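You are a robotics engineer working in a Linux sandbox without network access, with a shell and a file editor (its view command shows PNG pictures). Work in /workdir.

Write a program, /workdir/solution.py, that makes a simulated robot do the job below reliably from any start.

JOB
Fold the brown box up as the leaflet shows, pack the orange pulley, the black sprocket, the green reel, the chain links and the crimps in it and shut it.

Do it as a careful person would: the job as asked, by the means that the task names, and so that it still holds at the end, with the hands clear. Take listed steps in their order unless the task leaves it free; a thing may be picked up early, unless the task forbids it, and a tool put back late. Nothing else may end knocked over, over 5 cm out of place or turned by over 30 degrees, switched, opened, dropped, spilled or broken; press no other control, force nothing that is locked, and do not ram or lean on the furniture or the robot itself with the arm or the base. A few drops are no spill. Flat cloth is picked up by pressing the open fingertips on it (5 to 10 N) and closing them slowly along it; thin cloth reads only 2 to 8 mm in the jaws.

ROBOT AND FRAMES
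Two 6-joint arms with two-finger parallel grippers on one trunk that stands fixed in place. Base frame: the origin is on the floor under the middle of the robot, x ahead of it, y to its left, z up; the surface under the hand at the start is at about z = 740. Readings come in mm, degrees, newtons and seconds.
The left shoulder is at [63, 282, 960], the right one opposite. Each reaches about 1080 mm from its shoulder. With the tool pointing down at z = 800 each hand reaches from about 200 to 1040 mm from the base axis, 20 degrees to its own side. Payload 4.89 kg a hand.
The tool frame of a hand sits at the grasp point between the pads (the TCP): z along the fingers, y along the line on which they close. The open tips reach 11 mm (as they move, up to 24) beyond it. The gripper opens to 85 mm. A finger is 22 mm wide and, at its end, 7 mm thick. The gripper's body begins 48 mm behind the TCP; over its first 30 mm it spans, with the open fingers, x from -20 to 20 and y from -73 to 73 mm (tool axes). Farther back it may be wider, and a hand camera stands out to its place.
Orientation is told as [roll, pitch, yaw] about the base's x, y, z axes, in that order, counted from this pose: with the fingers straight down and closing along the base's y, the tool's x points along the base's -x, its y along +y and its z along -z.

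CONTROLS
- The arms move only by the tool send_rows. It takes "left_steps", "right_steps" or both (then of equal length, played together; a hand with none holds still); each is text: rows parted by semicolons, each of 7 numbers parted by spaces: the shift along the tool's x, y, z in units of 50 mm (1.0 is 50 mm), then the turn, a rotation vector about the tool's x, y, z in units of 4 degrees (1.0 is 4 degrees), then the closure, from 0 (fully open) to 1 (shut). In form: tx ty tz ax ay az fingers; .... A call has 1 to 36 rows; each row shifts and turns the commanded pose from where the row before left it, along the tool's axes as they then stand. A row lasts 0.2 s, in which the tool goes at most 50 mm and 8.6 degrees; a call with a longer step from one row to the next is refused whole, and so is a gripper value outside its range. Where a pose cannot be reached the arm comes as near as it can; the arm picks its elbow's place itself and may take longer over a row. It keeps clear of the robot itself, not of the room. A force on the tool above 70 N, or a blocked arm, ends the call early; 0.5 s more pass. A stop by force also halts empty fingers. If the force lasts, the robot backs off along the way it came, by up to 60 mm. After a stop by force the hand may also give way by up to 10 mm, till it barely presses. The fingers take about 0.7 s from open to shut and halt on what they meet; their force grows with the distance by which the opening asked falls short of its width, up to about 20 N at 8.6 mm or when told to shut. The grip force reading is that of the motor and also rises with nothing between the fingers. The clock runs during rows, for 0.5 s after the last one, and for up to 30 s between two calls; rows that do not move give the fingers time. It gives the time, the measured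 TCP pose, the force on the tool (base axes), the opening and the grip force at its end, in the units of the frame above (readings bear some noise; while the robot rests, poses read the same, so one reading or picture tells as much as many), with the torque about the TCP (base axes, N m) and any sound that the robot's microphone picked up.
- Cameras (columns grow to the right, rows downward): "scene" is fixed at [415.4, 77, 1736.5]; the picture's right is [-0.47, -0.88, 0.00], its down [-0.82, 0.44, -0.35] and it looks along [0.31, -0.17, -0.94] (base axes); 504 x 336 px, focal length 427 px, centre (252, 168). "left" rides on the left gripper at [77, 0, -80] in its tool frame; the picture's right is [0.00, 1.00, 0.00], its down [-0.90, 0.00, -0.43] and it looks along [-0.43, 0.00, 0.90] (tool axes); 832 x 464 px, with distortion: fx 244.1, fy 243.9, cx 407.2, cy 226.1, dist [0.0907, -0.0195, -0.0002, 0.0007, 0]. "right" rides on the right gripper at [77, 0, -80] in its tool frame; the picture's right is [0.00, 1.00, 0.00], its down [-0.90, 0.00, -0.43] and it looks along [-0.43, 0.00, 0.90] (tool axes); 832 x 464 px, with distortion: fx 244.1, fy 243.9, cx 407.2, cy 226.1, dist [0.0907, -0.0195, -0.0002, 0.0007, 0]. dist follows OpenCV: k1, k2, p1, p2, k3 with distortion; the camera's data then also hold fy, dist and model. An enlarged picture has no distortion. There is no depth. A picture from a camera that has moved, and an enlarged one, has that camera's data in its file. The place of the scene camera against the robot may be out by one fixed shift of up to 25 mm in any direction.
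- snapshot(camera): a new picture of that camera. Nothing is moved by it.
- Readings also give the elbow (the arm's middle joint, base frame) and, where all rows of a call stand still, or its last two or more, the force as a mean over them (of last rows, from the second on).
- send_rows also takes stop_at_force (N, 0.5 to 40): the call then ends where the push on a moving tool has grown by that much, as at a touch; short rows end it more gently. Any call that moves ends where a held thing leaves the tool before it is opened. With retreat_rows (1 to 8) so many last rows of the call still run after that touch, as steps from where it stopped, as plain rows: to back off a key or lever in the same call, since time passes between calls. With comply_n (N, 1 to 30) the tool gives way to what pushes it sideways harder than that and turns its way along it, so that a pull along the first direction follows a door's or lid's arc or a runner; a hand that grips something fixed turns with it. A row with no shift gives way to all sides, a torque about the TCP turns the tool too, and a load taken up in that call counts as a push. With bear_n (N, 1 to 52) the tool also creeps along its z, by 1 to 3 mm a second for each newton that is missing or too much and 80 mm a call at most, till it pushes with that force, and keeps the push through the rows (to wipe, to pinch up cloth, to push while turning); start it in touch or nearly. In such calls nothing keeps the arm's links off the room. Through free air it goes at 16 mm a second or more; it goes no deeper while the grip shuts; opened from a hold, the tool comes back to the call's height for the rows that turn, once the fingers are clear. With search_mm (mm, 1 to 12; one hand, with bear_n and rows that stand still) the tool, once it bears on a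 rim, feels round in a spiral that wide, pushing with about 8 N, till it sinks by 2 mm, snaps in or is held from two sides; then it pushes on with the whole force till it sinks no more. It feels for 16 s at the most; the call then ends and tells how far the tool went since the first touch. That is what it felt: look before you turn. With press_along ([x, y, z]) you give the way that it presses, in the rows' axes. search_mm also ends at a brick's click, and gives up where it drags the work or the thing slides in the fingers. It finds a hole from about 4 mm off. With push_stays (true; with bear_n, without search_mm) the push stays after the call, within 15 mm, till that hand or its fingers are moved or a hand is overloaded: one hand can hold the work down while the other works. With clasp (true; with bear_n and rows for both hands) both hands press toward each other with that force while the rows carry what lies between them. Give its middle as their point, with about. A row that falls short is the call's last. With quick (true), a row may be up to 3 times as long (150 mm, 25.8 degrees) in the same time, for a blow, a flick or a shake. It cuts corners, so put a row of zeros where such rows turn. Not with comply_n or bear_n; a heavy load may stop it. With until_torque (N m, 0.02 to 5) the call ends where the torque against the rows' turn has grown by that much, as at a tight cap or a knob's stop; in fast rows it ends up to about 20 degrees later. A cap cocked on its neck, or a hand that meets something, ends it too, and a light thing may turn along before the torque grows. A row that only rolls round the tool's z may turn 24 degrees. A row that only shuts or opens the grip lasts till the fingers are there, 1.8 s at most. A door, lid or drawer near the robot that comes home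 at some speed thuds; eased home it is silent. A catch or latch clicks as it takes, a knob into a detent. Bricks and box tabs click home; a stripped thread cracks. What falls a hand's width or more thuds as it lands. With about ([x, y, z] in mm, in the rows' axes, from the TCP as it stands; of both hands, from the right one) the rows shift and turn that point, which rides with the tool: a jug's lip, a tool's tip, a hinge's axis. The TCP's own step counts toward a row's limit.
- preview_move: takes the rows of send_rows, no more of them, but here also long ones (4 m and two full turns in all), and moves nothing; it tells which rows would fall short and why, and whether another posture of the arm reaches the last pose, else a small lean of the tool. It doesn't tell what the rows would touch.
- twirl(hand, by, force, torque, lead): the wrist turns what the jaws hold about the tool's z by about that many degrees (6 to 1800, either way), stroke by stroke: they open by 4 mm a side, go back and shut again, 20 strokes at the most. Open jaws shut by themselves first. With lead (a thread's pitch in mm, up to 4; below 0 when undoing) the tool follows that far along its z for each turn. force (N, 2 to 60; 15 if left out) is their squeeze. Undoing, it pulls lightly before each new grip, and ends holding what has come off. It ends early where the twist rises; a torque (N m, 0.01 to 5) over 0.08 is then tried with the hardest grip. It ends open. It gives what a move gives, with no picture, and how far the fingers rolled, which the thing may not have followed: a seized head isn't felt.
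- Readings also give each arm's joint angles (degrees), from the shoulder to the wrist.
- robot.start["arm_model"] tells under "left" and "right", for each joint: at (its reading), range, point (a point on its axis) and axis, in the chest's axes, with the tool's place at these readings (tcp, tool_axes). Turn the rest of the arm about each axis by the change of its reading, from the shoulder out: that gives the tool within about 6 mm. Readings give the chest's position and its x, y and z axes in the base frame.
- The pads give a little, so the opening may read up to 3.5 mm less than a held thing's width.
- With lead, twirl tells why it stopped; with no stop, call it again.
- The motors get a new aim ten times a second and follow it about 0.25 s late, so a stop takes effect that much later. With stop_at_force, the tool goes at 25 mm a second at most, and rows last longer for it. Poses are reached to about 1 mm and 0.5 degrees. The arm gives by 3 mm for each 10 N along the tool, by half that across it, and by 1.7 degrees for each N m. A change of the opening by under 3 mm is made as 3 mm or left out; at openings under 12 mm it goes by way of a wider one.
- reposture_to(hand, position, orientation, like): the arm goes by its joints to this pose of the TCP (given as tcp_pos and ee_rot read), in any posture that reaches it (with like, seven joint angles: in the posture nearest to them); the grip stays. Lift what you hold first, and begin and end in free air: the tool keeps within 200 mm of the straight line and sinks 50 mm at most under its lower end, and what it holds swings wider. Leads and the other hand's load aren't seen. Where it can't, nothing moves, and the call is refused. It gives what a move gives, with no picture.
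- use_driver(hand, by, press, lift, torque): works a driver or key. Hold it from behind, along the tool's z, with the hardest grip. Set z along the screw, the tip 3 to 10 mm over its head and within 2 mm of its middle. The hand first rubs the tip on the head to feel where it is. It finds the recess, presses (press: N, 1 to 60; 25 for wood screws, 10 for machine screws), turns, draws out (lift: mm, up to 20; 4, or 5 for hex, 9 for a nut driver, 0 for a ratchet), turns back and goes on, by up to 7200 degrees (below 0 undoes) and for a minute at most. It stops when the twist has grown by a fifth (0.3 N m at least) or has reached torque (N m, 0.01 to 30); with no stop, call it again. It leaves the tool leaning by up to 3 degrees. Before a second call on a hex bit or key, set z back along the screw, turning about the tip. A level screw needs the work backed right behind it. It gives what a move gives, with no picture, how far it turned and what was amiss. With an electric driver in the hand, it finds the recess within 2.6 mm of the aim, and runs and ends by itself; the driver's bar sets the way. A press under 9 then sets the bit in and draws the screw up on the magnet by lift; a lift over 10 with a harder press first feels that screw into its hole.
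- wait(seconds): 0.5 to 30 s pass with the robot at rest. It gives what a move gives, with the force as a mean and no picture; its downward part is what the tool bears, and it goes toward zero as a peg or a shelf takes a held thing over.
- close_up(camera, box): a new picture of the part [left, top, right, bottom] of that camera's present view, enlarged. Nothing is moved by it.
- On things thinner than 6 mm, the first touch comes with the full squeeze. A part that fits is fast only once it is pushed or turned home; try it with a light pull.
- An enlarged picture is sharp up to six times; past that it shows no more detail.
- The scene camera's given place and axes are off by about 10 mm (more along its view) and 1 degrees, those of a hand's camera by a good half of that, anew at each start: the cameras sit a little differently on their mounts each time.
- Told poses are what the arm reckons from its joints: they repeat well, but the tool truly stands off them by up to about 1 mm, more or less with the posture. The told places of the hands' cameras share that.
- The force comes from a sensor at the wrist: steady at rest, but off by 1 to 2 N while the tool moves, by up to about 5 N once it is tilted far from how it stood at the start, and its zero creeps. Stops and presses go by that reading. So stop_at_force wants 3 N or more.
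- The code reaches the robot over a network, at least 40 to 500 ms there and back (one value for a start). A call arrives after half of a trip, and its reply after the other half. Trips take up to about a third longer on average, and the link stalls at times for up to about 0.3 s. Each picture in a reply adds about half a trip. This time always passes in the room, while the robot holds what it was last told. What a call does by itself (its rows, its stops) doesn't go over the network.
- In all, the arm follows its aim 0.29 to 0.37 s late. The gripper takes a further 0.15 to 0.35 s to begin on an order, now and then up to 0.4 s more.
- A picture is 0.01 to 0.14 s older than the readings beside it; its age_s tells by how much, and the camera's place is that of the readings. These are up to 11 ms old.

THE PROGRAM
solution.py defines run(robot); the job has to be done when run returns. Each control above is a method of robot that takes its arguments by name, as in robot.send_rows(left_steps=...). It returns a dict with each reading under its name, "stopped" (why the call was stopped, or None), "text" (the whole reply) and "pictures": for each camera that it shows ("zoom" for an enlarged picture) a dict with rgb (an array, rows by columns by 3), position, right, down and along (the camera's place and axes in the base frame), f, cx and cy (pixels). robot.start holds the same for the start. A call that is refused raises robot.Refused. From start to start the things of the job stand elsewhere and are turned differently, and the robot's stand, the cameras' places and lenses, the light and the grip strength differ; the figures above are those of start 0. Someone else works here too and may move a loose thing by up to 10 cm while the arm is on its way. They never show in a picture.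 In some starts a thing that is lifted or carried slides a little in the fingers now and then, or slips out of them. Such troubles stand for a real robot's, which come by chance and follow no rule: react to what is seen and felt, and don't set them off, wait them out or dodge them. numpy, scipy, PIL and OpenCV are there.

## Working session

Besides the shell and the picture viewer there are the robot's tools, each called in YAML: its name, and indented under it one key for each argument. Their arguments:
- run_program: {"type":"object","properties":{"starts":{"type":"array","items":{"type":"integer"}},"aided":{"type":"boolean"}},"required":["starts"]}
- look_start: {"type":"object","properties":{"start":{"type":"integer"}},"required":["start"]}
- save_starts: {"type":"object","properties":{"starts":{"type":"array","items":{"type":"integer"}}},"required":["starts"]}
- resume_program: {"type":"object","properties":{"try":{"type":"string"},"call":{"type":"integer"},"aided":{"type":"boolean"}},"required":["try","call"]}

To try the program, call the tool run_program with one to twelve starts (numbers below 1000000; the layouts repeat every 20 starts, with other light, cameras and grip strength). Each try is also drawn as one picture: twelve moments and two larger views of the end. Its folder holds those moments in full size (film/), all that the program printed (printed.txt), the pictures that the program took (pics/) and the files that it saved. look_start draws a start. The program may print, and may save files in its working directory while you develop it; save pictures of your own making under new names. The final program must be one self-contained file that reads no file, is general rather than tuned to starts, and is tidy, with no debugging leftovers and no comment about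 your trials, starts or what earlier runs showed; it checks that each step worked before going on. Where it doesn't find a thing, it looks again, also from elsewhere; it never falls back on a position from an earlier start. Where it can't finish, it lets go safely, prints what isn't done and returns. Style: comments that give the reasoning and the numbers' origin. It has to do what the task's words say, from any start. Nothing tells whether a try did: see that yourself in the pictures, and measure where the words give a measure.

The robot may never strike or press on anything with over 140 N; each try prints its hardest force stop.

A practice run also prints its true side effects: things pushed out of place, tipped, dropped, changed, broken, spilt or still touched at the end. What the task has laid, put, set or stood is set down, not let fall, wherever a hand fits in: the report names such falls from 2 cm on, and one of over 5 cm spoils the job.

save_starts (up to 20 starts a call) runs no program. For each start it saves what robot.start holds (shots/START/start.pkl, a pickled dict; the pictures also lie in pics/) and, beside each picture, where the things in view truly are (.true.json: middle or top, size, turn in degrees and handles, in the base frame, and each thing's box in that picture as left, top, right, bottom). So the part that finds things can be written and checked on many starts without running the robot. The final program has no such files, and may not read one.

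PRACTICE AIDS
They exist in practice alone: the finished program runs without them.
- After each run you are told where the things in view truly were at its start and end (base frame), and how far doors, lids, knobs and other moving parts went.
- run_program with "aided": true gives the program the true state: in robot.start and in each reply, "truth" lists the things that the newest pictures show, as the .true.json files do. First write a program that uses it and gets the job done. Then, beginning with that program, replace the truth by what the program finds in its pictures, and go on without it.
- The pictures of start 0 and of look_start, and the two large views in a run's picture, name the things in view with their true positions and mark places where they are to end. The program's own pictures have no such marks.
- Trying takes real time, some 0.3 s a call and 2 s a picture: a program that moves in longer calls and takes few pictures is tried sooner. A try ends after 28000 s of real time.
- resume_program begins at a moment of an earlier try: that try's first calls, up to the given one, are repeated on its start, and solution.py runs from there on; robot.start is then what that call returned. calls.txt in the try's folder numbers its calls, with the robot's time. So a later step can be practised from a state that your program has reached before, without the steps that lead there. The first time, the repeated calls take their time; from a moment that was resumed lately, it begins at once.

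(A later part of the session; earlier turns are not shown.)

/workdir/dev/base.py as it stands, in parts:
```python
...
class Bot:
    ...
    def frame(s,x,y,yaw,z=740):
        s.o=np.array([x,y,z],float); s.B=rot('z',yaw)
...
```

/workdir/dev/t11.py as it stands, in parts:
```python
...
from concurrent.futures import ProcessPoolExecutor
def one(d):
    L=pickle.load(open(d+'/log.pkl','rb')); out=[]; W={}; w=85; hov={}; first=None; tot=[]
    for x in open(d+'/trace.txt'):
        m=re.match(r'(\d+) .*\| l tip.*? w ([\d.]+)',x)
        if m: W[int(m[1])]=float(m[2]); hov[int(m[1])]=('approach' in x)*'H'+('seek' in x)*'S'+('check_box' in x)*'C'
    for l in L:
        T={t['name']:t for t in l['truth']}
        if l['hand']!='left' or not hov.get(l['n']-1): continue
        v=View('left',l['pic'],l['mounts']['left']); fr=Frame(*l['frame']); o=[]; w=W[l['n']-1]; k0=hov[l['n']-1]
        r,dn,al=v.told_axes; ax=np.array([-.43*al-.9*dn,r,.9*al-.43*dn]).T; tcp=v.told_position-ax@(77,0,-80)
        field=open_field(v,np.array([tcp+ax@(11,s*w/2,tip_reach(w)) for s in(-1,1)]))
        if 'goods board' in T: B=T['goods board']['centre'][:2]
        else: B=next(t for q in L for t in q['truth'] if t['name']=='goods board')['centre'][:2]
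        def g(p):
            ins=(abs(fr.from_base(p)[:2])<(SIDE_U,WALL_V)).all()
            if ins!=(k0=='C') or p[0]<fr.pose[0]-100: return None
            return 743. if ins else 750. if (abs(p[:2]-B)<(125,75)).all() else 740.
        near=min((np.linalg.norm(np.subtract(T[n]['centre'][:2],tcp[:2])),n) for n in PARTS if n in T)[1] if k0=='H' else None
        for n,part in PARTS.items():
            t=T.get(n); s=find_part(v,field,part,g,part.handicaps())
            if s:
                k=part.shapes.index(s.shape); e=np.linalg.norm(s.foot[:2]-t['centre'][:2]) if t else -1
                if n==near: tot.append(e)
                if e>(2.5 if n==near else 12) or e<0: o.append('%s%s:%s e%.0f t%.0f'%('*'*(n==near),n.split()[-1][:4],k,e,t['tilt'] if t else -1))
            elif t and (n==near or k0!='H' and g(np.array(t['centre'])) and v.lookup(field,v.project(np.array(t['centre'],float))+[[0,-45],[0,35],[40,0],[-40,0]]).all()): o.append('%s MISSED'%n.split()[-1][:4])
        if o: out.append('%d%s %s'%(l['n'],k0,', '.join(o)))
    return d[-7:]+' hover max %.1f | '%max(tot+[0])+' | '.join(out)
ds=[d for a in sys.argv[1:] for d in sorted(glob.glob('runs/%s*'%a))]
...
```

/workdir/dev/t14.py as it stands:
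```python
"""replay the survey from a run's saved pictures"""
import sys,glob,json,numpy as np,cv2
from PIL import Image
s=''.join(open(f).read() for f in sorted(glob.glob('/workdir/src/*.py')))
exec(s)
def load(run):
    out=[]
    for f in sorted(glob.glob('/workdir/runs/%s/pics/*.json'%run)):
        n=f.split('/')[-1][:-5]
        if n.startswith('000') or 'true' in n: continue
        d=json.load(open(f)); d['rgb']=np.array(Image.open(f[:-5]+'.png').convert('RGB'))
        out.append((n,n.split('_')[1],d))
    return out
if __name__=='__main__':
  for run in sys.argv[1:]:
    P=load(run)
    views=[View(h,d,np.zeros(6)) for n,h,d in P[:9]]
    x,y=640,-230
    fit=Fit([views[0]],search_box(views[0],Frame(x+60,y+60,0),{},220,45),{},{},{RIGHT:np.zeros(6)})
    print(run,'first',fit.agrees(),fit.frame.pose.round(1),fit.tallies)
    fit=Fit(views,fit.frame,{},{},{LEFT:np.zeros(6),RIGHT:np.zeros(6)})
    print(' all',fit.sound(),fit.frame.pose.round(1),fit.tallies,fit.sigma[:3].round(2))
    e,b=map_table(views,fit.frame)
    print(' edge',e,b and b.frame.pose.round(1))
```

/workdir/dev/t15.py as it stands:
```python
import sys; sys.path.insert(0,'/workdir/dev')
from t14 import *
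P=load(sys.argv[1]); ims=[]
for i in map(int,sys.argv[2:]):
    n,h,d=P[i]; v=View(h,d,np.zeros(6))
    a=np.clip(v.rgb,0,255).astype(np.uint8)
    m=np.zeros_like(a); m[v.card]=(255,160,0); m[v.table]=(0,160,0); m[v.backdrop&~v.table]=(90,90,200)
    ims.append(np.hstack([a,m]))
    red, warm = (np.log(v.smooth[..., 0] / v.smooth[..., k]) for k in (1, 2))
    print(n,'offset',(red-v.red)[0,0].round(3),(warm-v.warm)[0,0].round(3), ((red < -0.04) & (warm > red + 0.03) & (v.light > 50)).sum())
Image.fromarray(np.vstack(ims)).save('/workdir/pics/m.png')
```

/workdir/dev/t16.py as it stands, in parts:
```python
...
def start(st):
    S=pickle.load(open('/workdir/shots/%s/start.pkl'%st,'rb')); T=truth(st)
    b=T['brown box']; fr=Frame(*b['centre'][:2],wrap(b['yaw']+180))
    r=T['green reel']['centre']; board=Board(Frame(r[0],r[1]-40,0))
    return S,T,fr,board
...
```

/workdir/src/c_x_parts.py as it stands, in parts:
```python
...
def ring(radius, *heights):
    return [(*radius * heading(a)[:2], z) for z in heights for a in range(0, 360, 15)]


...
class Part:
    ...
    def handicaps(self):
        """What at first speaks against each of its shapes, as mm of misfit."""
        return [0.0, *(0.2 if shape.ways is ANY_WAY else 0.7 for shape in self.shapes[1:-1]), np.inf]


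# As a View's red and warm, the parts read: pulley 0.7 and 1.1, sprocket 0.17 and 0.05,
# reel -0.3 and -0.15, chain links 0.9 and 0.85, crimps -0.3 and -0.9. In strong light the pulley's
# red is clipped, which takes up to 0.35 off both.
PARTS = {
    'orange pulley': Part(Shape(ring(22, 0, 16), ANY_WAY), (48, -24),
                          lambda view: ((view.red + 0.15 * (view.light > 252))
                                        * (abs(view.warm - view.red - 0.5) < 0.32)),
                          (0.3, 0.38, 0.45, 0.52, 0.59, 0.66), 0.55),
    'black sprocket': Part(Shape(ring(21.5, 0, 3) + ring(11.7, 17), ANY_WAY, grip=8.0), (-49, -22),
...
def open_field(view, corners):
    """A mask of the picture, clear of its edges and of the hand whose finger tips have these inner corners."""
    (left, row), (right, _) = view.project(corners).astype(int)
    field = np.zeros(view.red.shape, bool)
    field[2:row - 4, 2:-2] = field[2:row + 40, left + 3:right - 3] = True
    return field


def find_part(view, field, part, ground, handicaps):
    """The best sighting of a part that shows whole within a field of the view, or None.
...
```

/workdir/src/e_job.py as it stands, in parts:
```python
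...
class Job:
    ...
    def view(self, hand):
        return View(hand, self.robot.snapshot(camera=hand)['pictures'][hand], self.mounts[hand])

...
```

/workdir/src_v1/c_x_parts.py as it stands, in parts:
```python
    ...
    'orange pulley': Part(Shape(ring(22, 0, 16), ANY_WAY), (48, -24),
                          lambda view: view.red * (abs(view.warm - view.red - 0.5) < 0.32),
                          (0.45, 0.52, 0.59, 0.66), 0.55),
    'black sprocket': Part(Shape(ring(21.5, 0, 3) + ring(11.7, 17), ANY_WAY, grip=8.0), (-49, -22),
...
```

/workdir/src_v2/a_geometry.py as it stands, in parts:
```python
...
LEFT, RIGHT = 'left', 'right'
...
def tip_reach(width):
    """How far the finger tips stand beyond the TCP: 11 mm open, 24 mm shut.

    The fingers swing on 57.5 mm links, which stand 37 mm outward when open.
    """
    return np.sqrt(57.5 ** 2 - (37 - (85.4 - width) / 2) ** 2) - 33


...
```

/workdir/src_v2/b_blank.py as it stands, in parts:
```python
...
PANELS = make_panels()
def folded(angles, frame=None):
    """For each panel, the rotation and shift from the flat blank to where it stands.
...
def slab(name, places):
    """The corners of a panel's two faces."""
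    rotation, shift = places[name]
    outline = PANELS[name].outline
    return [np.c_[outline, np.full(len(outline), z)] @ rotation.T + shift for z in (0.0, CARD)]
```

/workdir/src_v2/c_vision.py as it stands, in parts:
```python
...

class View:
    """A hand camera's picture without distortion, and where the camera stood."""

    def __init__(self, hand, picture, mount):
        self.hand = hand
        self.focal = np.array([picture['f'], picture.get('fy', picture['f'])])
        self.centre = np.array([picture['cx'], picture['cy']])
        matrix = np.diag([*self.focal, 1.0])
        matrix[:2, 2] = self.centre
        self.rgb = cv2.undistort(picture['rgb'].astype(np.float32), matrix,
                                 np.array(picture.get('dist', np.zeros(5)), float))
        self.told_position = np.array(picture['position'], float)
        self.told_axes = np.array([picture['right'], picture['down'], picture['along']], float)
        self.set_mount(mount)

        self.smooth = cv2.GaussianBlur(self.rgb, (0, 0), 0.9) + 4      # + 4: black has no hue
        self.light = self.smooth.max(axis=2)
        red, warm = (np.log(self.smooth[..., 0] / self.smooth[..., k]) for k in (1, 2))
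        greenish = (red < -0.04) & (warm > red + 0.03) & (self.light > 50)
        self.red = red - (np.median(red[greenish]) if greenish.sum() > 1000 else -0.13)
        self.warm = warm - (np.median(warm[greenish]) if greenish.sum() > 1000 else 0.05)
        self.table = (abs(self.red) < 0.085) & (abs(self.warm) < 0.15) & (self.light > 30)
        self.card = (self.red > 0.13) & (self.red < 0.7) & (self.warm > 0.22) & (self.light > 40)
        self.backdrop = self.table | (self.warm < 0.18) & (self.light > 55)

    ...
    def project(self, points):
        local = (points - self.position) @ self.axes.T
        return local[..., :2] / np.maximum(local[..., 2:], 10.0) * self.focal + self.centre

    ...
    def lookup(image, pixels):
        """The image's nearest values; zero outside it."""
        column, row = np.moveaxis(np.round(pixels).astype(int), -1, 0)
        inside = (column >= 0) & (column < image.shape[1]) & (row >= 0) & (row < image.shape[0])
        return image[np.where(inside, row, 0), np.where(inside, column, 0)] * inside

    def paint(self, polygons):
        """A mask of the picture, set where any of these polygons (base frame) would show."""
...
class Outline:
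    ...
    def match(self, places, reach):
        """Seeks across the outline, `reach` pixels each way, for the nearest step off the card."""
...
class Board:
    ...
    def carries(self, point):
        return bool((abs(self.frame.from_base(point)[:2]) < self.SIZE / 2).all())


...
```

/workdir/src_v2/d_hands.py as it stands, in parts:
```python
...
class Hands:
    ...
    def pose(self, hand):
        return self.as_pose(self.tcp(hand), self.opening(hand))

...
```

```bash
cd /workdir && cat > dev/t18.py <<'E'
import sys,pickle,os; sys.path.insert(0,'/workdir/dev')
from t16 import *
np.set_printoptions(precision=2,suppress=True,linewidth=200)
D={k:[] for k in ('card','board','pulley','paper')}
for st in sorted(os.listdir('/workdir/shots'),key=int):
    S,T,fr,board=start(st)
    for h in (LEFT,RIGHT):
        v=View(h,S['pictures'][h],np.zeros(6)); s=v.smooth
        red,warm=(np.log(s[...,0]/s[...,k]) for k in (1,2))
        g=(abs(warm-2*red-.33)<.13)&(v.light>50)&(v.light<245)&(abs(warm)<.45); red=red-np.median(red[g]); warm=warm-np.median(warm[g])
        er=lambda m,k:cv2.erode(m,np.ones((k,k),np.uint8))>0
        parts=v.paint([np.array(ring(38,0))+T[n]['centre'] for n in PARTS])
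        M={'card':er(v.paint([slab(n,folded({},fr))[1] for n in PANELS]),17),'board':er(v.paint([board.corners]),13)&(parts==0),
           'pulley':v.paint([np.array(ring(13,8))+T['orange pulley']['centre']])>0}
        for k,m in M.items():
            m=m&(v.light>130)&(v.light<245)
            if m.sum()>40: D[k].append((np.median(red[m]),np.median((warm-red)[m]),np.median(v.light[m])))
for k,a in D.items():
    if a:
        a=np.array(a); print(k,len(a)); print(np.percentile(a,[0,5,25,50,75,95,100],axis=0).T, np.polyfit(a[:,1],a[:,0],1))
E
python3 dev/t18.py
```

```text
card 240
[[  0.16   0.26   0.3    0.31   0.31   0.32   0.33]
 [  0.06   0.08   0.09   0.09   0.1    0.11   0.13]
 [145.53 183.03 202.65 218.64 232.14 240.37 241.95]] [1.14 0.19]
board 234
[[  0.14   0.25   0.3    0.31   0.32   0.33   0.35]
 [  0.04   0.12   0.14   0.15   0.15   0.16   0.17]
 [155.42 190.87 212.28 224.73 237.12 241.14 243.56]] [1.63 0.07]
pulley 192
[[  0.03   0.29   0.45   0.54   0.63   0.68   0.73]
 [ -0.05   0.09   0.17   0.28   0.42   0.52   0.55]
 [139.27 178.43 209.22 217.89 232.17 240.83 243.58]] [0.79 0.3 ]
```

```bash
cd /workdir && python3 - <<'E'
from PIL import Image
import numpy as np
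for f in ('shots/1060/pics/000_right.png','runs/073_start206/pics/020_left.png','shots/1079/pics/000_right.png','shots/1062/pics/000_left.png'):
    a=np.array(Image.open(f).convert('RGB')); print(f,np.bincount(a[...,0].ravel(),minlength=256)[240:])
a=np.array(Image.open('runs/073_start206/pics/020_left.png').convert('RGB')); print(a[220,268:284].T)
a=np.array(Image.open('shots/1060/pics/000_right.png').convert('RGB')); print(a[203:216,350].T)
E
cp -r src src_v3; python3 - <<'E'
def rep(f,a,b):
    s=open(f).read(); assert s.count(a)==1,(f,a); open(f,'w').write(s.replace(a,b))
f='/workdir/src/c_vision.py'
rep(f,'''class View:
''','''def hues(rgb):
    return (np.log(rgb[..., 0] / rgb[..., k]) for k in (1, 2))


def true_colours(rgb):
    """The picture smoothed, balanced so that the table is grey, and with clipped channels rebuilt."""
    clipped = rgb > 249
    rgb = rgb + 4                   # black is to have no hue
    # A colour cast trades red for blue, so the table's excess of green over both stays at 0.24 to 0.4.
    red, warm = hues(cv2.GaussianBlur(rgb, (0, 0), 2))
    table = (abs(warm - 2 * red - 0.33) < 0.13) & (abs(warm) < 0.45) & (rgb[..., 1] > 50) & ~clipped.any(axis=2)
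    tint = np.median([red[table], warm[table]], axis=1) if table.sum() > 1000 else (-0.13, 0.05)
    r, g, b = cv2.split(rgb * np.exp([0, *tint]).astype(np.float32))
    # What is bright enough to clip is card, wood or the pulley. Of these, green / blue is at
    # least 1.1, and red / green 1.22 times as much. White paper clips in blue too.
    g = np.where(clipped[..., 1] & ~clipped[..., 2], np.maximum(g, 1.1 * b), g)
    r = np.where(clipped[..., 0], np.maximum(r, 1.22 * g * g / b), r)
    return cv2.GaussianBlur(cv2.merge([r, g, b]), (0, 0), 0.9)


class View:
''')
rep(f,'''        self.smooth = cv2.GaussianBlur(self.rgb, (0, 0), 0.9) + 4      # + 4: black has no hue
        self.light = self.smooth.max(axis=2)
        red, warm = (np.log(self.smooth[..., 0] / self.smooth[..., k]) for k in (1, 2))
        greenish = (red < -0.04) & (warm > red + 0.03) & (self.light > 50)
        self.red = red - (np.median(red[greenish]) if greenish.sum() > 1000 else -0.13)
        self.warm = warm - (np.median(warm[greenish]) if greenish.sum() > 1000 else 0.05)
''','''        self.smooth = true_colours(self.rgb)
        self.red, self.warm = hues(self.smooth)
        self.light = cv2.GaussianBlur(self.rgb, (0, 0), 0.9).max(axis=2) + 4
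''')
f='/workdir/src/c_x_parts.py'
rep(f,'''# reel -0.3 and -0.15, chain links 0.9 and 0.85, crimps -0.3 and -0.9. In strong light the pulley's
# red is clipped, which takes up to 0.35 off both.
''','''# reel -0.3 and -0.15, chain links 0.9 and 0.85, crimps -0.3 and -0.9. Glare makes them paler.
''')
rep(f,'''                          lambda view: ((view.red + 0.15 * (view.light > 252))
                                        * (abs(view.warm - view.red - 0.5) < 0.32)),
''','''                          lambda view: view.red * (abs(view.warm - view.red - 0.5) < 0.32),
''')
E
python3 dev/t14.py 073_start206 073_start200; python3 dev/t15.py 073_start206 5 6 8
```

```text
shots/1060/pics/000_right.png [  252   248   209   153   165   154   160   192   290   429   606  1134
  2285  5321 10322 42195]
runs/073_start206/pics/020_left.png [   729    760    825   1158   1099    846    757    857    876    890
    861   1058   1409   3970  27167 111380]
shots/1079/pics/000_right.png [  231   257   244   275   302   335   362   437   447   536   686  1140
  2385  4937  8112 31063]
shots/1062/pics/000_left.png [  138   162   139   154   144   169   141   180   168   292   476   815
  1125  2283  4375 16135]
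[[185 183 182 182 202 249 255 255 255 255 255 255 254 254 254 255]
 [193 189 185 180 195 240 255 255 255 255 254 255 255 254 254 255]
 [157 154 150 144 155 195 210 213 215 213 211 209 208 206 206 206]]
[[167 169 173 151 187 255 255 255 254 254 255 255 254]
 [182 182 182 154 183 255 255 255 255 255 255 255 254]
 [148 149 149 115 137 207 196 196 194 193 194 195 193]]
073_start206 first True [ 749.7 -177.1   -7.1] [(264, 0)]
 all True [ 738.7 -181.4   -6.9] [(263, 0), (271, 0), (217, 0), (181, 0), (198, 0), (258, 0), (236, 0), (159, 0), (228, 0)] [0.15 0.17 0.08]
 edge 531.0 [750. 128.   0.]
073_start200 first True [ 741.5 -183.1   -5.9] [(249, 0)]
 all True [ 752.2 -184.4   -6.1] [(248, 0), (253, 0), (202, 0), (157, 0), (178, 0), (265, 0), (241, 0), (190, 0), (214, 0)] [0.15 0.19 0.07]
 edge 531.0 [750. 129.   0.]
017_left offset 0.0 0.0 2700
020_left offset 0.0 0.0 707
025_left offset 0.0 0.0 54
```

View /workdir/pics/m.png

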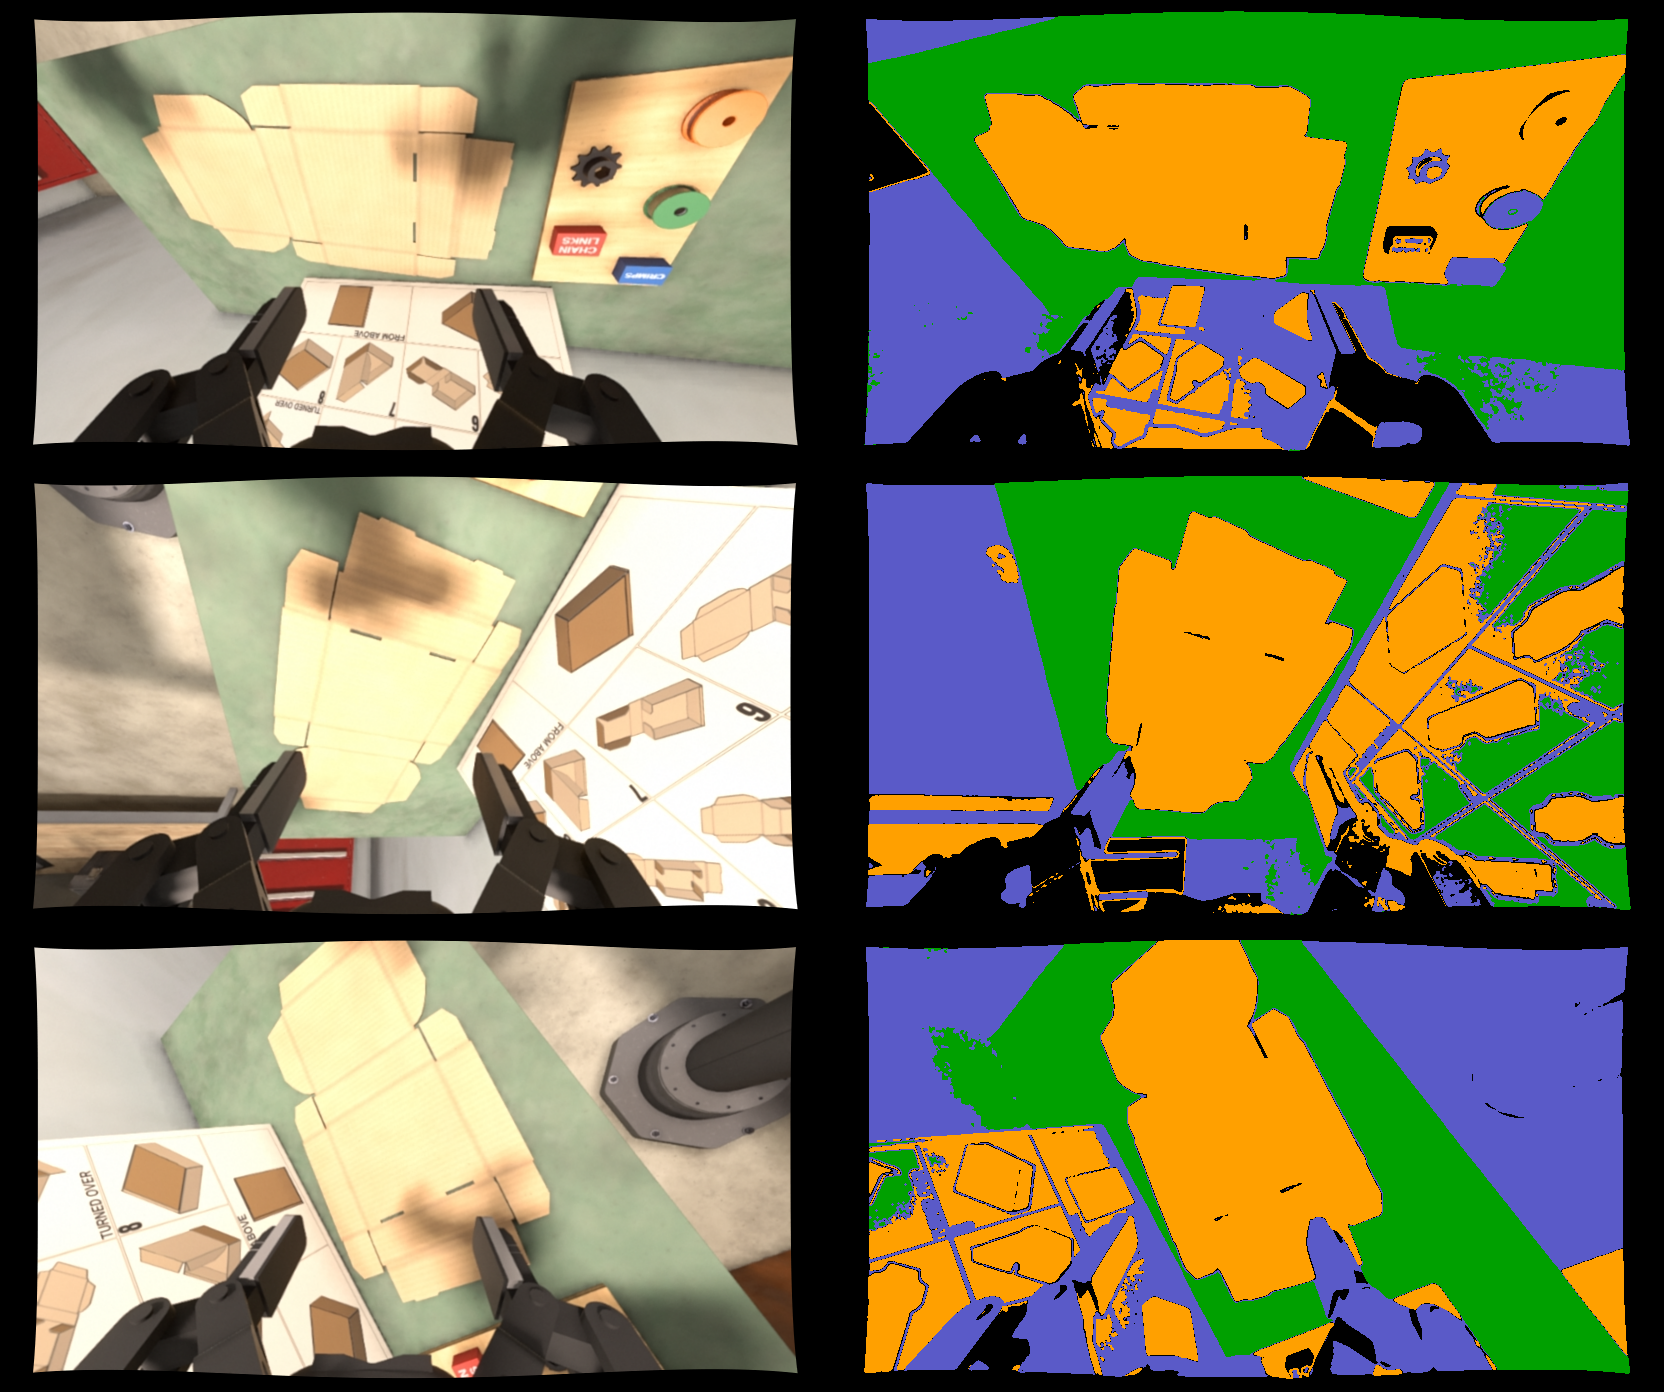

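```bash
cd /workdir && cat > dev/t19.py <<'E'
"parts in the start pictures"
import sys,pickle,os; sys.path.insert(0,'/workdir/dev')
from t16 import *
from concurrent.futures import ProcessPoolExecutor
def one(st):
    S,T,fr,board=start(st); out=[]
    v=View(LEFT,S['pictures'][LEFT],np.zeros(6))
    r,dn,al=v.told_axes; ax=np.array([-.43*al-.9*dn,r,.9*al-.43*dn]).T; tcp=v.told_position-ax@(77,0,-80)
    field=open_field(v,np.array([tcp+ax@(11,s*85/2,tip_reach(85)) for s in(-1,1)]))
    g=lambda p: None if p[0]<board.frame.pose[0]-220 else 750. if board.carries(p) else 740.
    for n,part in PARTS.items():
        t=T[n]; s=find_part(v,field,part,g,part.handicaps())
        vis=v.lookup(field,v.project(np.array(t['centre'],float))+[[0,-35],[0,30],[32,0],[-32,0]]).all()
        if s:
            e=np.linalg.norm(s.foot[:2]-t['centre'][:2]); out.append((st,n,'ok' if e<22 else 'FALSE',round(e),part.shapes.index(s.shape)))
        elif vis: out.append((st,n,'miss',0,0))
    return out
with ProcessPoolExecutor(2) as ex: R=[x for r in ex.map(one,sorted(os.listdir('shots'),key=int)) for x in r]
for n in PARTS:
    print(n,'ok',sum(r[1]==n and r[2]=='ok' for r in R),'othershape',sum(r[1]==n and r[2]=='ok' and r[4]>0 for r in R),'miss',[r[0] for r in R if r[1]==n and r[2]=='miss'],'false',[(r[0],r[3]) for r in R if r[1]==n and r[2]=='FALSE'])
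E
time python3 dev/t19.py; time python3 dev/t11.py 071 069_start4 069_start5
```

```text
orange pulley ok 45 othershape 0 miss ['1', '3', '4', '7', '8', '9', '13', '14', '16', '17', '19', '206', '1000', '1001', '1008', '1009', '1012', '1013', '1014', '1015', '1016', '1018', '1021', '1022', '1023', '1025', '1027', '1029', '1030', '1032', '1033', '1035', '1036', '1037', '1038', '1040', '1045', '1047', '1049', '1051', '1052', '1053', '1055', '1056', '1057', '1059', '1060', '1063', '1064', '1065', '1067', '1068', '1069', '1071', '1072', '1073', '1075', '1077', '1078', '1080', '1081', '1083', '1084', '1085', '1087', '1090', '1094', '1095', '1096', '1097', '1098'] false []
black sprocket ok 103 othershape 0 miss [] false []
green reel ok 86 othershape 0 miss ['1', '9', '13', '1008', '1009', '1013', '1015', '1016', '1029', '1055', '1069', '1073'] false []
chain links ok 55 othershape 0 miss ['1064'] false []
crimps ok 51 othershape 0 miss ['1095'] false []
start56 hover max 2.3 | 
start57 hover max 1.8 | 
start58 hover max 2.2 | 
start59 hover max 1.7 | 
start62 hover max 1.5 | 
start64 hover max 1.2 | 
start67 hover max 1.6 | 252S pull:0 e629 t0
start71 hover max 1.3 | 
start74 hover max 1.2 | 
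start75 hover max 2.2 | 266S reel MISSED | 282S reel MISSED | 311S pull:0 e623 t0 | 389C pull MISSED
start40 hover max 1.3 | 
start42 hover max 1.1 | 318S reel MISSED
start43 hover max 1.5 | 
start44 hover max 0.9 | 314S reel MISSED
start46 hover max 1.2 | 
start47 hover max 1.7 | 312S reel MISSED
start51 hover max 1.5 | 
start52 hover max 1.3 | 
start53 hover max 1.0 | 
start55 hover max 1.5 | 312S reel MISSED
real	0m30.940s
user	0m59.723s
sys	0m0.970s

real	2m19.535s
user	4m21.627s
sys	0m1.823s
```

```bash
cd /workdir && cat > dev/t20.py <<'E'
import sys,pickle,os; sys.path.insert(0,'/workdir/dev')
from t16 import *
def crop(v,p,r=45):
    c=v.project(np.array(p,float)).astype(int); out=[]
    a=np.clip(v.rgb,0,255).astype(np.uint8)
    cm=lambda x,lo,hi:cv2.applyColorMap(np.clip((x-lo)/(hi-lo)*255,0,255).astype(np.uint8),cv2.COLORMAP_TURBO)[...,::-1]
    for im in (a,cm(v.red,0.1,0.9),cm(v.warm-v.red,-.1,.9)):
        im=np.pad(im,((99,99),(99,99),(0,0))); out.append(cv2.resize(im[c[1]+99-r:c[1]+99+r,c[0]+99-r:c[0]+99+r],(135,135)))
    return np.vstack(out)
C=[]
for st in '1 3 4 7 8 9 13 14 16 17 19 206'.split():
    S,T,fr,board=start(st); C.append(crop(View(LEFT,S['pictures'][LEFT],np.zeros(6)),T['orange pulley']['centre']))
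D=[]
for run,ns in (('071_start67',(252,)),('071_start75',(311,389))):
  for l in pickle.load(open('runs/%s/log.pkl'%run,'rb')):
    if l['n'] in ns:
        v=View(LEFT,l['pic'],l['mounts'][LEFT]); T={t['name']:t for t in l['truth']}
        s=find_part(v,np.ones(v.red.shape,bool),PARTS['orange pulley'],lambda p:740. if p[0]>400 and p[1]>250 else None,PARTS['orange pulley'].handicaps())
        p=s.foot if s and l['n']!=389 else T['orange pulley']['centre']; print(l['n'],p); D.append(crop(v,p,60))
for run in ('073_start200','073_start203','073_start208'):
    P=[x for x in load(run) if x[1]==LEFT]
    for i in (0,):
        v=View(LEFT,P[i][2],np.zeros(6)); D.append(crop(v,(665 if run[-1]!='8' else 615,170,758),60))
D+=[np.zeros_like(C[0])]*(12-len(D))
Image.fromarray(np.vstack([np.hstack(C),np.hstack(D)])).save('pics/m.png')
E
python3 dev/t20.py
```

```text
252 [778.66141507 524.2409655  740.        ]
311 [826.92769754 471.26493763 740.        ]
389 [634.0, -122.0, 751.0]
```

View /workdir/pics/m.png

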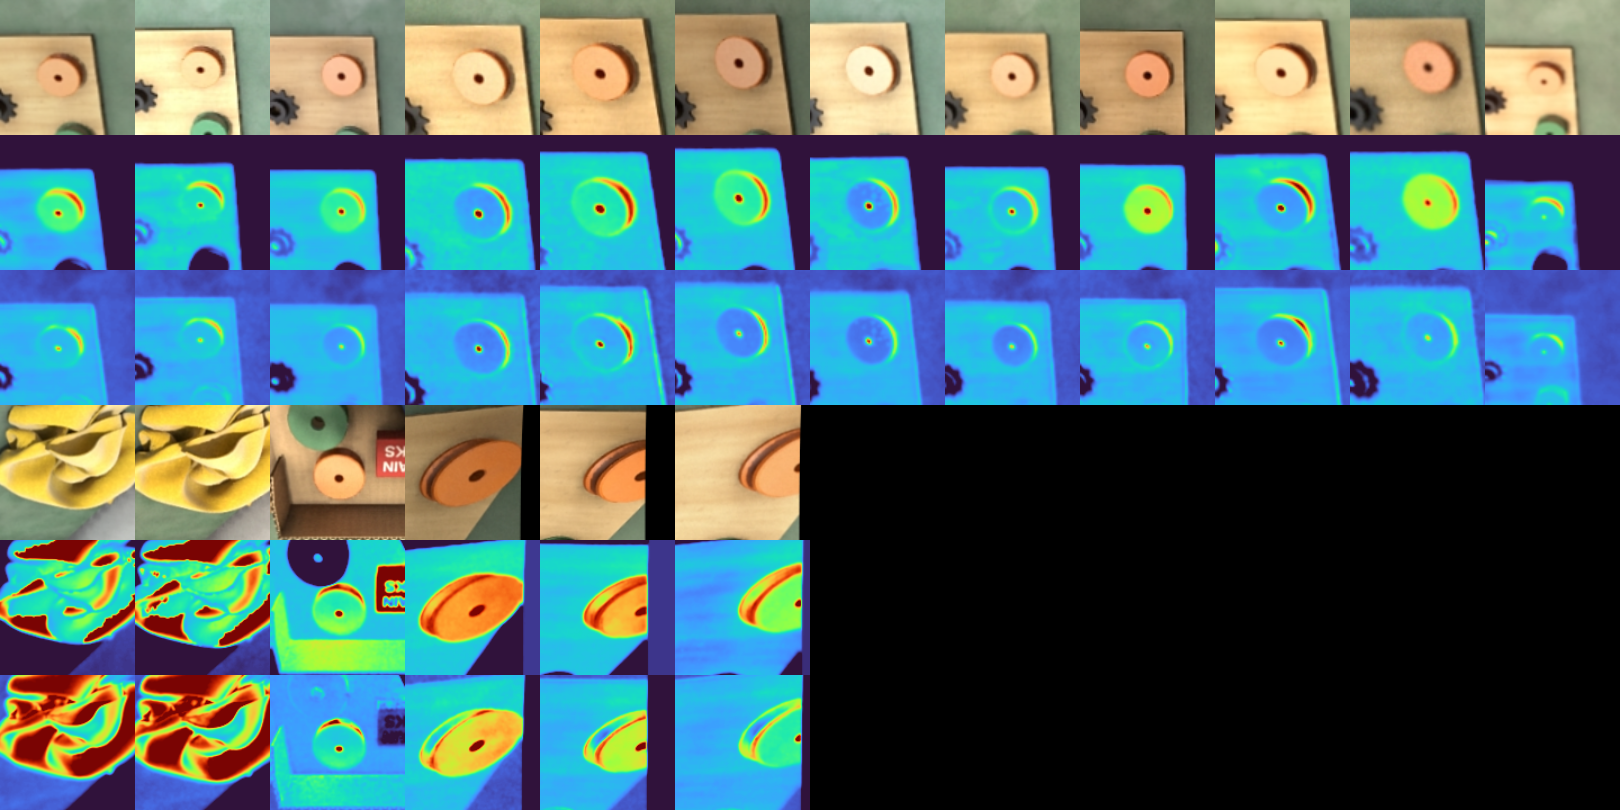

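```bash
cd /workdir && python3 - <<'E'
def rep(f,a,b):
    s=open(f).read(); assert s.count(a)==1,(f,a); open(f,'w').write(s.replace(a,b))
f='/workdir/src/c_vision.py'
rep(f,'''    # What is bright enough to clip is card, wood or the pulley. Of these, green / blue is at
    # least 1.1, and red / green 1.22 times as much. White paper clips in blue too.
''','''    # On card, wood and the pulley, green / blue is 1.1 to 1.6 and red / green 1.22 times that.
    # White paper, which clips in blue too, and the yellow duster are left alone.
''')
rep(f,"r = np.where(clipped[..., 0], np","r = np.where(clipped[..., 0] & (g < 1.6 * b), np")
E
cat > dev/t21.py <<'E'
"pulley's top colour in seek and hover views"
exec(open('/workdir/dev/vt.py').read())
import re
from PIL import Image
C=[]
for d in sorted(glob.glob('runs/06[6-9]*')+glob.glob('runs/071*')):
    try: L=pickle.load(open(d+'/log.pkl','rb'))
    except Exception: continue
    hov={}
    for x in open(d+'/trace.txt'):
        m=re.match(r'(\d+) .*\| l tip.*? w ([\d.]+)',x)
        if m: hov[int(m[1])]=('approach' in x)*'H'+('seek' in x)*'S'+('check_box' in x)*'C'
    o=[];seen=set()
    for l in L:
        T={t['name']:t for t in l['truth']}; k=hov.get(l['n']-1)
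        if l['hand']!='left' or not k or k in seen or 'orange pulley' not in T: continue
        seen.add(k); v=View('left',l['pic'],l['mounts']['left']); p=np.array(T['orange pulley']['centre'],float)
        px=v.project(np.array(ring(13,8))+p); dv=v.position-p
        o.append('%s el%2.0f az%4.0f red %.2f gb %.2f l %3.0f'%(k,np.degrees(np.arctan2(np.hypot(*dv[:2]),dv[2])),np.degrees(np.arctan2(dv[1],dv[0]))%360,np.median(v.lookup(v.red,px)),np.median(v.lookup(v.warm-v.red,px)),np.median(v.lookup(v.light,px))))
    if o: print(d[5:],' | '.join(o))
E
python3 dev/t21.py
```

```text
068_start30 S el11 az 248 red 0.62 gb 0.31 l 255 | H el36 az 166 red 0.66 gb 0.38 l 244 | C el31 az 170 red 0.59 gb 0.31 l 252
069_start40 S el11 az 244 red 0.62 gb 0.34 l 239 | H el36 az 168 red 0.65 gb 0.40 l 221 | C el32 az 172 red 0.61 gb 0.33 l 209
069_start42 S el11 az 241 red 0.65 gb 0.34 l 222 | H el39 az 177 red 0.71 gb 0.43 l 194 | C el56 az 247 red 0.67 gb 0.51 l 252
069_start43 S el12 az 256 red 0.67 gb 0.35 l 211 | H el37 az 163 red 0.71 gb 0.38 l 184 | C el31 az 173 red 0.61 gb 0.30 l 250
069_start44 S el10 az 249 red 0.61 gb 0.31 l 244 | H el37 az 163 red 0.66 gb 0.38 l 235 | C el32 az 168 red 0.58 gb 0.29 l 258
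069_start46 S el 9 az 226 red 0.54 gb 0.27 l 258 | H el37 az 161 red 0.64 gb 0.36 l 242 | C el32 az 167 red 0.53 gb 0.29 l 258
069_start47 S el12 az 242 red 0.62 gb 0.32 l 252 | H el38 az 166 red 0.60 gb 0.36 l 256 | C el33 az 171 red 0.49 gb 0.26 l 259
069_start51 S el11 az 238 red 0.65 gb 0.32 l 223 | H el37 az 163 red 0.68 gb 0.39 l 216 | C el33 az 171 red 0.64 gb 0.32 l 221
069_start52 S el10 az 247 red 0.67 gb 0.35 l 172 | H el36 az 166 red 0.71 gb 0.43 l 168 | C el31 az 169 red 0.67 gb 0.36 l 181
069_start53 S el10 az 235 red 0.62 gb 0.30 l 229 | H el36 az 162 red 0.63 gb 0.34 l 250 | C el32 az 169 red 0.53 gb 0.25 l 259
069_start55 S el13 az 239 red 0.65 gb 0.34 l 213 | H el39 az 166 red 0.64 gb 0.40 l 237 | C el34 az 173 red 0.59 gb 0.31 l 252
071_start56 S el14 az 239 red 0.63 gb 0.34 l 243 | H el39 az 182 red 0.70 gb 0.40 l 200 | C el33 az 176 red 0.59 gb 0.31 l 236
071_start57 S el11 az 248 red 0.65 gb 0.33 l 232 | H el36 az 167 red 0.69 gb 0.41 l 195 | C el31 az 171 red 0.61 gb 0.32 l 245
071_start58 S el12 az 243 red 0.62 gb 0.31 l 225 | H el37 az 180 red 0.68 gb 0.35 l 217 | C el33 az 172 red 0.48 gb 0.23 l 259
071_start59 S el10 az 239 red 0.62 gb 0.29 l 242 | H el36 az 164 red 0.62 gb 0.36 l 257 | C el32 az 169 red 0.56 gb 0.28 l 258
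071_start62 S el12 az 240 red 0.63 gb 0.33 l 216 | H el38 az 166 red 0.67 gb 0.40 l 234 | C el32 az 173 red 0.61 gb 0.32 l 232
071_start64 S el10 az 239 red 0.58 gb 0.26 l 256 | H el36 az 163 red 0.64 gb 0.35 l 233 | C el53 az 241 red 0.58 gb 0.39 l 233
071_start67 S el11 az 248 red 0.63 gb 0.34 l 247 | H el36 az 166 red 0.55 gb 0.34 l 259 | C el31 az 172 red 0.43 gb 0.23 l 259
071_start71 S el10 az 242 red 0.62 gb 0.30 l 254 | H el36 az 161 red 0.67 gb 0.38 l 247 | C el31 az 169 red 0.56 gb 0.30 l 258
071_start74 S el10 az 237 red 0.65 gb 0.29 l 204 | H el36 az 162 red 0.68 gb 0.37 l 214 | C el31 az 168 red 0.62 gb 0.32 l 244
071_start75 S el10 az 248 red 0.47 gb 0.27 l 258 | H el47 az 158 red 0.48 gb 0.28 l 259 | C el55 az 240 red 0.53 gb 0.33 l 258
```

```bash
cd /workdir && python3 - <<'E'
s=open('dev/t11.py').read()
s=s.replace("def one(d):\n","""import os
from PIL import Image
def gain(d,h):
    if 'G80' not in os.environ: return np.ones(3)
    s=cv2.GaussianBlur(np.array(Image.open(d+'/pics/000_%s.png'%h).convert('RGB')).astype(np.float32),(0,0),2)+4
    red,warm=hues(s); g=(abs(warm-2*red-.33)<.13)&(s.max(2)>50)&(s.max(2)<245)&(abs(warm)<.45)
    c=float(os.environ.get('CAST',0))
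    return float(os.environ['G80'])/np.percentile(s[g][:,1],80)*np.exp([-.13+c-np.median(red[g]),0,np.median((warm-red)[g])-.18-c])
def brighten(p,k): return dict(p,rgb=np.clip(p['rgb']*k,0,255).astype(np.uint8))
def one(d):
    K=gain(d,'left')
""").replace("View('left',l['pic'],","View('left',brighten(l['pic'],K),").replace("for n,part in PARTS.items():\n","for n,part in PARTS.items():\n            if os.environ.get('ONLY','') not in n: continue\n")
s=s.replace("return d[-7:]+","return d[-7:]+' x%.2f'%K[1]+")
open('dev/t11.py','w').write(s)
E
G80=200 CAST=0.04 python3 dev/t11.py 071 069_start4 069_start5
```

```text
start56 x1.35 hover max 2.5 | 
start57 x1.60 hover max 1.9 | 241S spro MISSED | 261S spro MISSED
start58 x1.31 hover max 2.4 | 261S spro MISSED | 299C pull MISSED | 319C pull MISSED | 341C pull MISSED
start59 x1.25 hover max 1.4 | 
start62 x1.52 hover max 1.6 | 
start64 x1.39 hover max 1.2 | 234S spro MISSED | 270S spro MISSED
start67 x1.10 hover max 1.5 | 
start71 x1.32 hover max 1.3 | 
start74 x1.59 hover max 1.4 | 245S spro MISSED | 302S link MISSED
start75 x1.25 hover max 2.1 | 249S spro MISSED | 251S link MISSED | 262S link MISSED | 266S reel MISSED | 272S pull MISSED, spro MISSED | 288S pull MISSED, spro MISSED | 311S spro MISSED | 349C pull MISSED | 369C pull MISSED, spro MISSED | 389C pull MISSED | 391C pull MISSED
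start40 x1.48 hover max 2.7 | 311H *link:0 e3 t0
start42 x1.44 hover max 1.1 | 296S link MISSED
start43 x1.47 hover max 1.5 | 229S spro MISSED | 252S spro MISSED
start44 x1.47 hover max 0.9 | 241S spro MISSED | 261S spro MISSED | 292S link MISSED
start46 x1.36 hover max 1.6 | 234S spro MISSED | 254S spro MISSED
start47 x1.28 hover max 1.7 | 312S reel MISSED
start51 x1.45 hover max 1.4 | 227S spro MISSED | 320C spro MISSED | 331C spro MISSED | 342C spro MISSED
start52 x1.94 hover max 1.6 | 
start53 x1.40 hover max 1.8 | 
start55 x1.35 hover max 1.7 | 312S reel MISSED
```

```bash
cd /workdir && cat > dev/t22.py <<'E'
"t22.py part run:n ... crops with synthetic gain"
src=open('/workdir/dev/t11.py').read(); exec(src[:src.index('def one')])
C=[]
cm=lambda x,lo,hi:cv2.applyColorMap(np.clip((x-lo)/(hi-lo)*255,0,255).astype(np.uint8),cv2.COLORMAP_TURBO)[...,::-1]
for a in sys.argv[1:]:
    nm,run,n=a.split(':'); d=glob.glob('runs/'+run)[0]; name=[k for k in PARTS if nm in k][0]
    l=[l for l in pickle.load(open(d+'/log.pkl','rb')) if l['n']==int(n)][0]; T={t['name']:t for t in l['truth']}
    v=View('left',brighten(l['pic'],gain(d,'left')),l['mounts']['left']); c=v.project(np.array(T[name]['centre'],float)).astype(int); r=40; out=[]
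    for im in (np.clip(v.rgb,0,255).astype(np.uint8),cm(PARTS[name].colour(v),0,.8),cm(v.red,-.1,.9),cm(v.light,0,260)):
        im=np.pad(im,((99,99),(99,99),(0,0))); out.append(cv2.resize(im[c[1]+99-r:c[1]+99+r,c[0]+99-r:c[0]+99+r],(160,160),interpolation=0))
    C.append(np.vstack(out))
Image.fromarray(np.hstack(C)).save('pics/m.png')
E
G80=200 CAST=0.04 python3 dev/t22.py spro:071*57:241 spro:071*64:234 spro:069*51:320 spro:071*75:249 link:071*74:302 link:071*75:251 link:069*42:296 pull:071*75:272 pull:071*58:299 reel:069*47:312
```

```text
(no output)
```

View /workdir/pics/m.png

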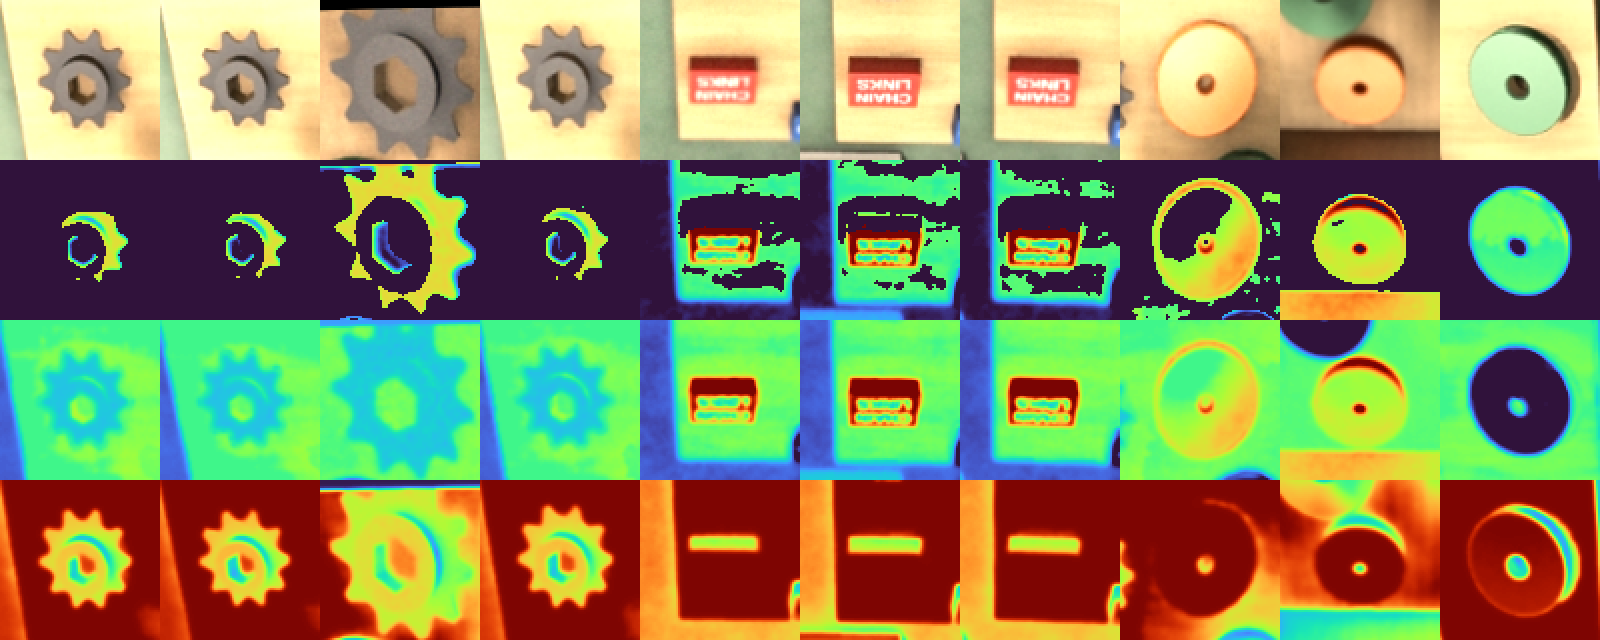

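```bash
cd /workdir && python3 - <<'E'
def rep(f,a,b):
    s=open(f).read(); assert s.count(a)==1,(f,a); open(f,'w').write(s.replace(a,b))
f='/workdir/src/c_vision.py'
s=open(f).read(); i=s.index('def true_colours'); j=s.index('class View:')
s=s[:i]+'''def true_colours(rgb):
    """The picture smoothed, with clipped channels rebuilt, and balanced so that the lit table is a grey of 150."""
    clipped = rgb > 249
    rgb = rgb + 4                   # black is to have no hue
    # A colour cast trades red for blue, so the table's excess of green over both stays at 0.24 to 0.4.
    red, warm = hues(cv2.GaussianBlur(rgb, (0, 0), 2))
    table = (abs(warm - 2 * red - 0.33) < 0.13) & (abs(warm) < 0.45) & (rgb[..., 1] > 50) & ~clipped.any(axis=2)
    gains = (1.14, 1.0, 1.2)        # those of an average camera
    if table.sum() > 1000:
        tint = np.median(red[table]), np.median(warm[table])
        gains = np.exp([-tint[0], 0, tint[1] - tint[0]]) * 150 / np.percentile(rgb[table][:, 1], 80)
    r, g, b = cv2.split(rgb * np.float32(gains))
    # From card to wood to the pulley, green / blue grows from 1.1 to 1.5 and red / green from 1.3 to 2.
    # White paper, which clips in blue too, and the yellow duster are left alone.
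    g = np.where(clipped[..., 1] & ~clipped[..., 2], np.maximum(g, 1.1 * b), g)
    r = np.where(clipped[..., 0] & (g < 1.55 * b), np.maximum(r, 1.13 * g * (g / b) ** 1.6), r)
    return cv2.GaussianBlur(cv2.merge([r, g, b]), (0, 0), 0.9)


'''+s[j:]
open(f,'w').write(s)
E
grep -n "light\|\.rgb" src/*.py
```

```text
src/c_vision.py:8:#     card      +0.2 to +0.6    +0.3 to +0.9     (the more where card lights card)
src/c_vision.py:42:        self.rgb = cv2.undistort(picture['rgb'].astype(np.float32), matrix,
src/c_vision.py:48:        self.smooth = true_colours(self.rgb)
src/c_vision.py:50:        self.light = cv2.GaussianBlur(self.rgb, (0, 0), 0.9).max(axis=2) + 4
src/c_vision.py:51:        self.table = (abs(self.red) < 0.085) & (abs(self.warm) < 0.15) & (self.light > 30)
src/c_vision.py:52:        self.card = (self.red > 0.13) & (self.red < 0.7) & (self.warm > 0.22) & (self.light > 40)
src/c_vision.py:53:        self.backdrop = self.table | (self.warm < 0.18) & (self.light > 55)
src/c_vision.py:105:                free = view.lookup(view.light, rim) > 5
src/c_vision.py:275:    green = votes(TABLE_Z, lambda view: view.table * 2.0 - (view.light > 50))
src/c_x_parts.py:50:    stronger or weaker with camera and light, so the outline is tried at several `levels`;
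src/c_x_parts.py:70:                           lambda view: (0.5 - view.warm) * (view.red > 0.08) * (view.light > 6) * (view.light < 150),
```

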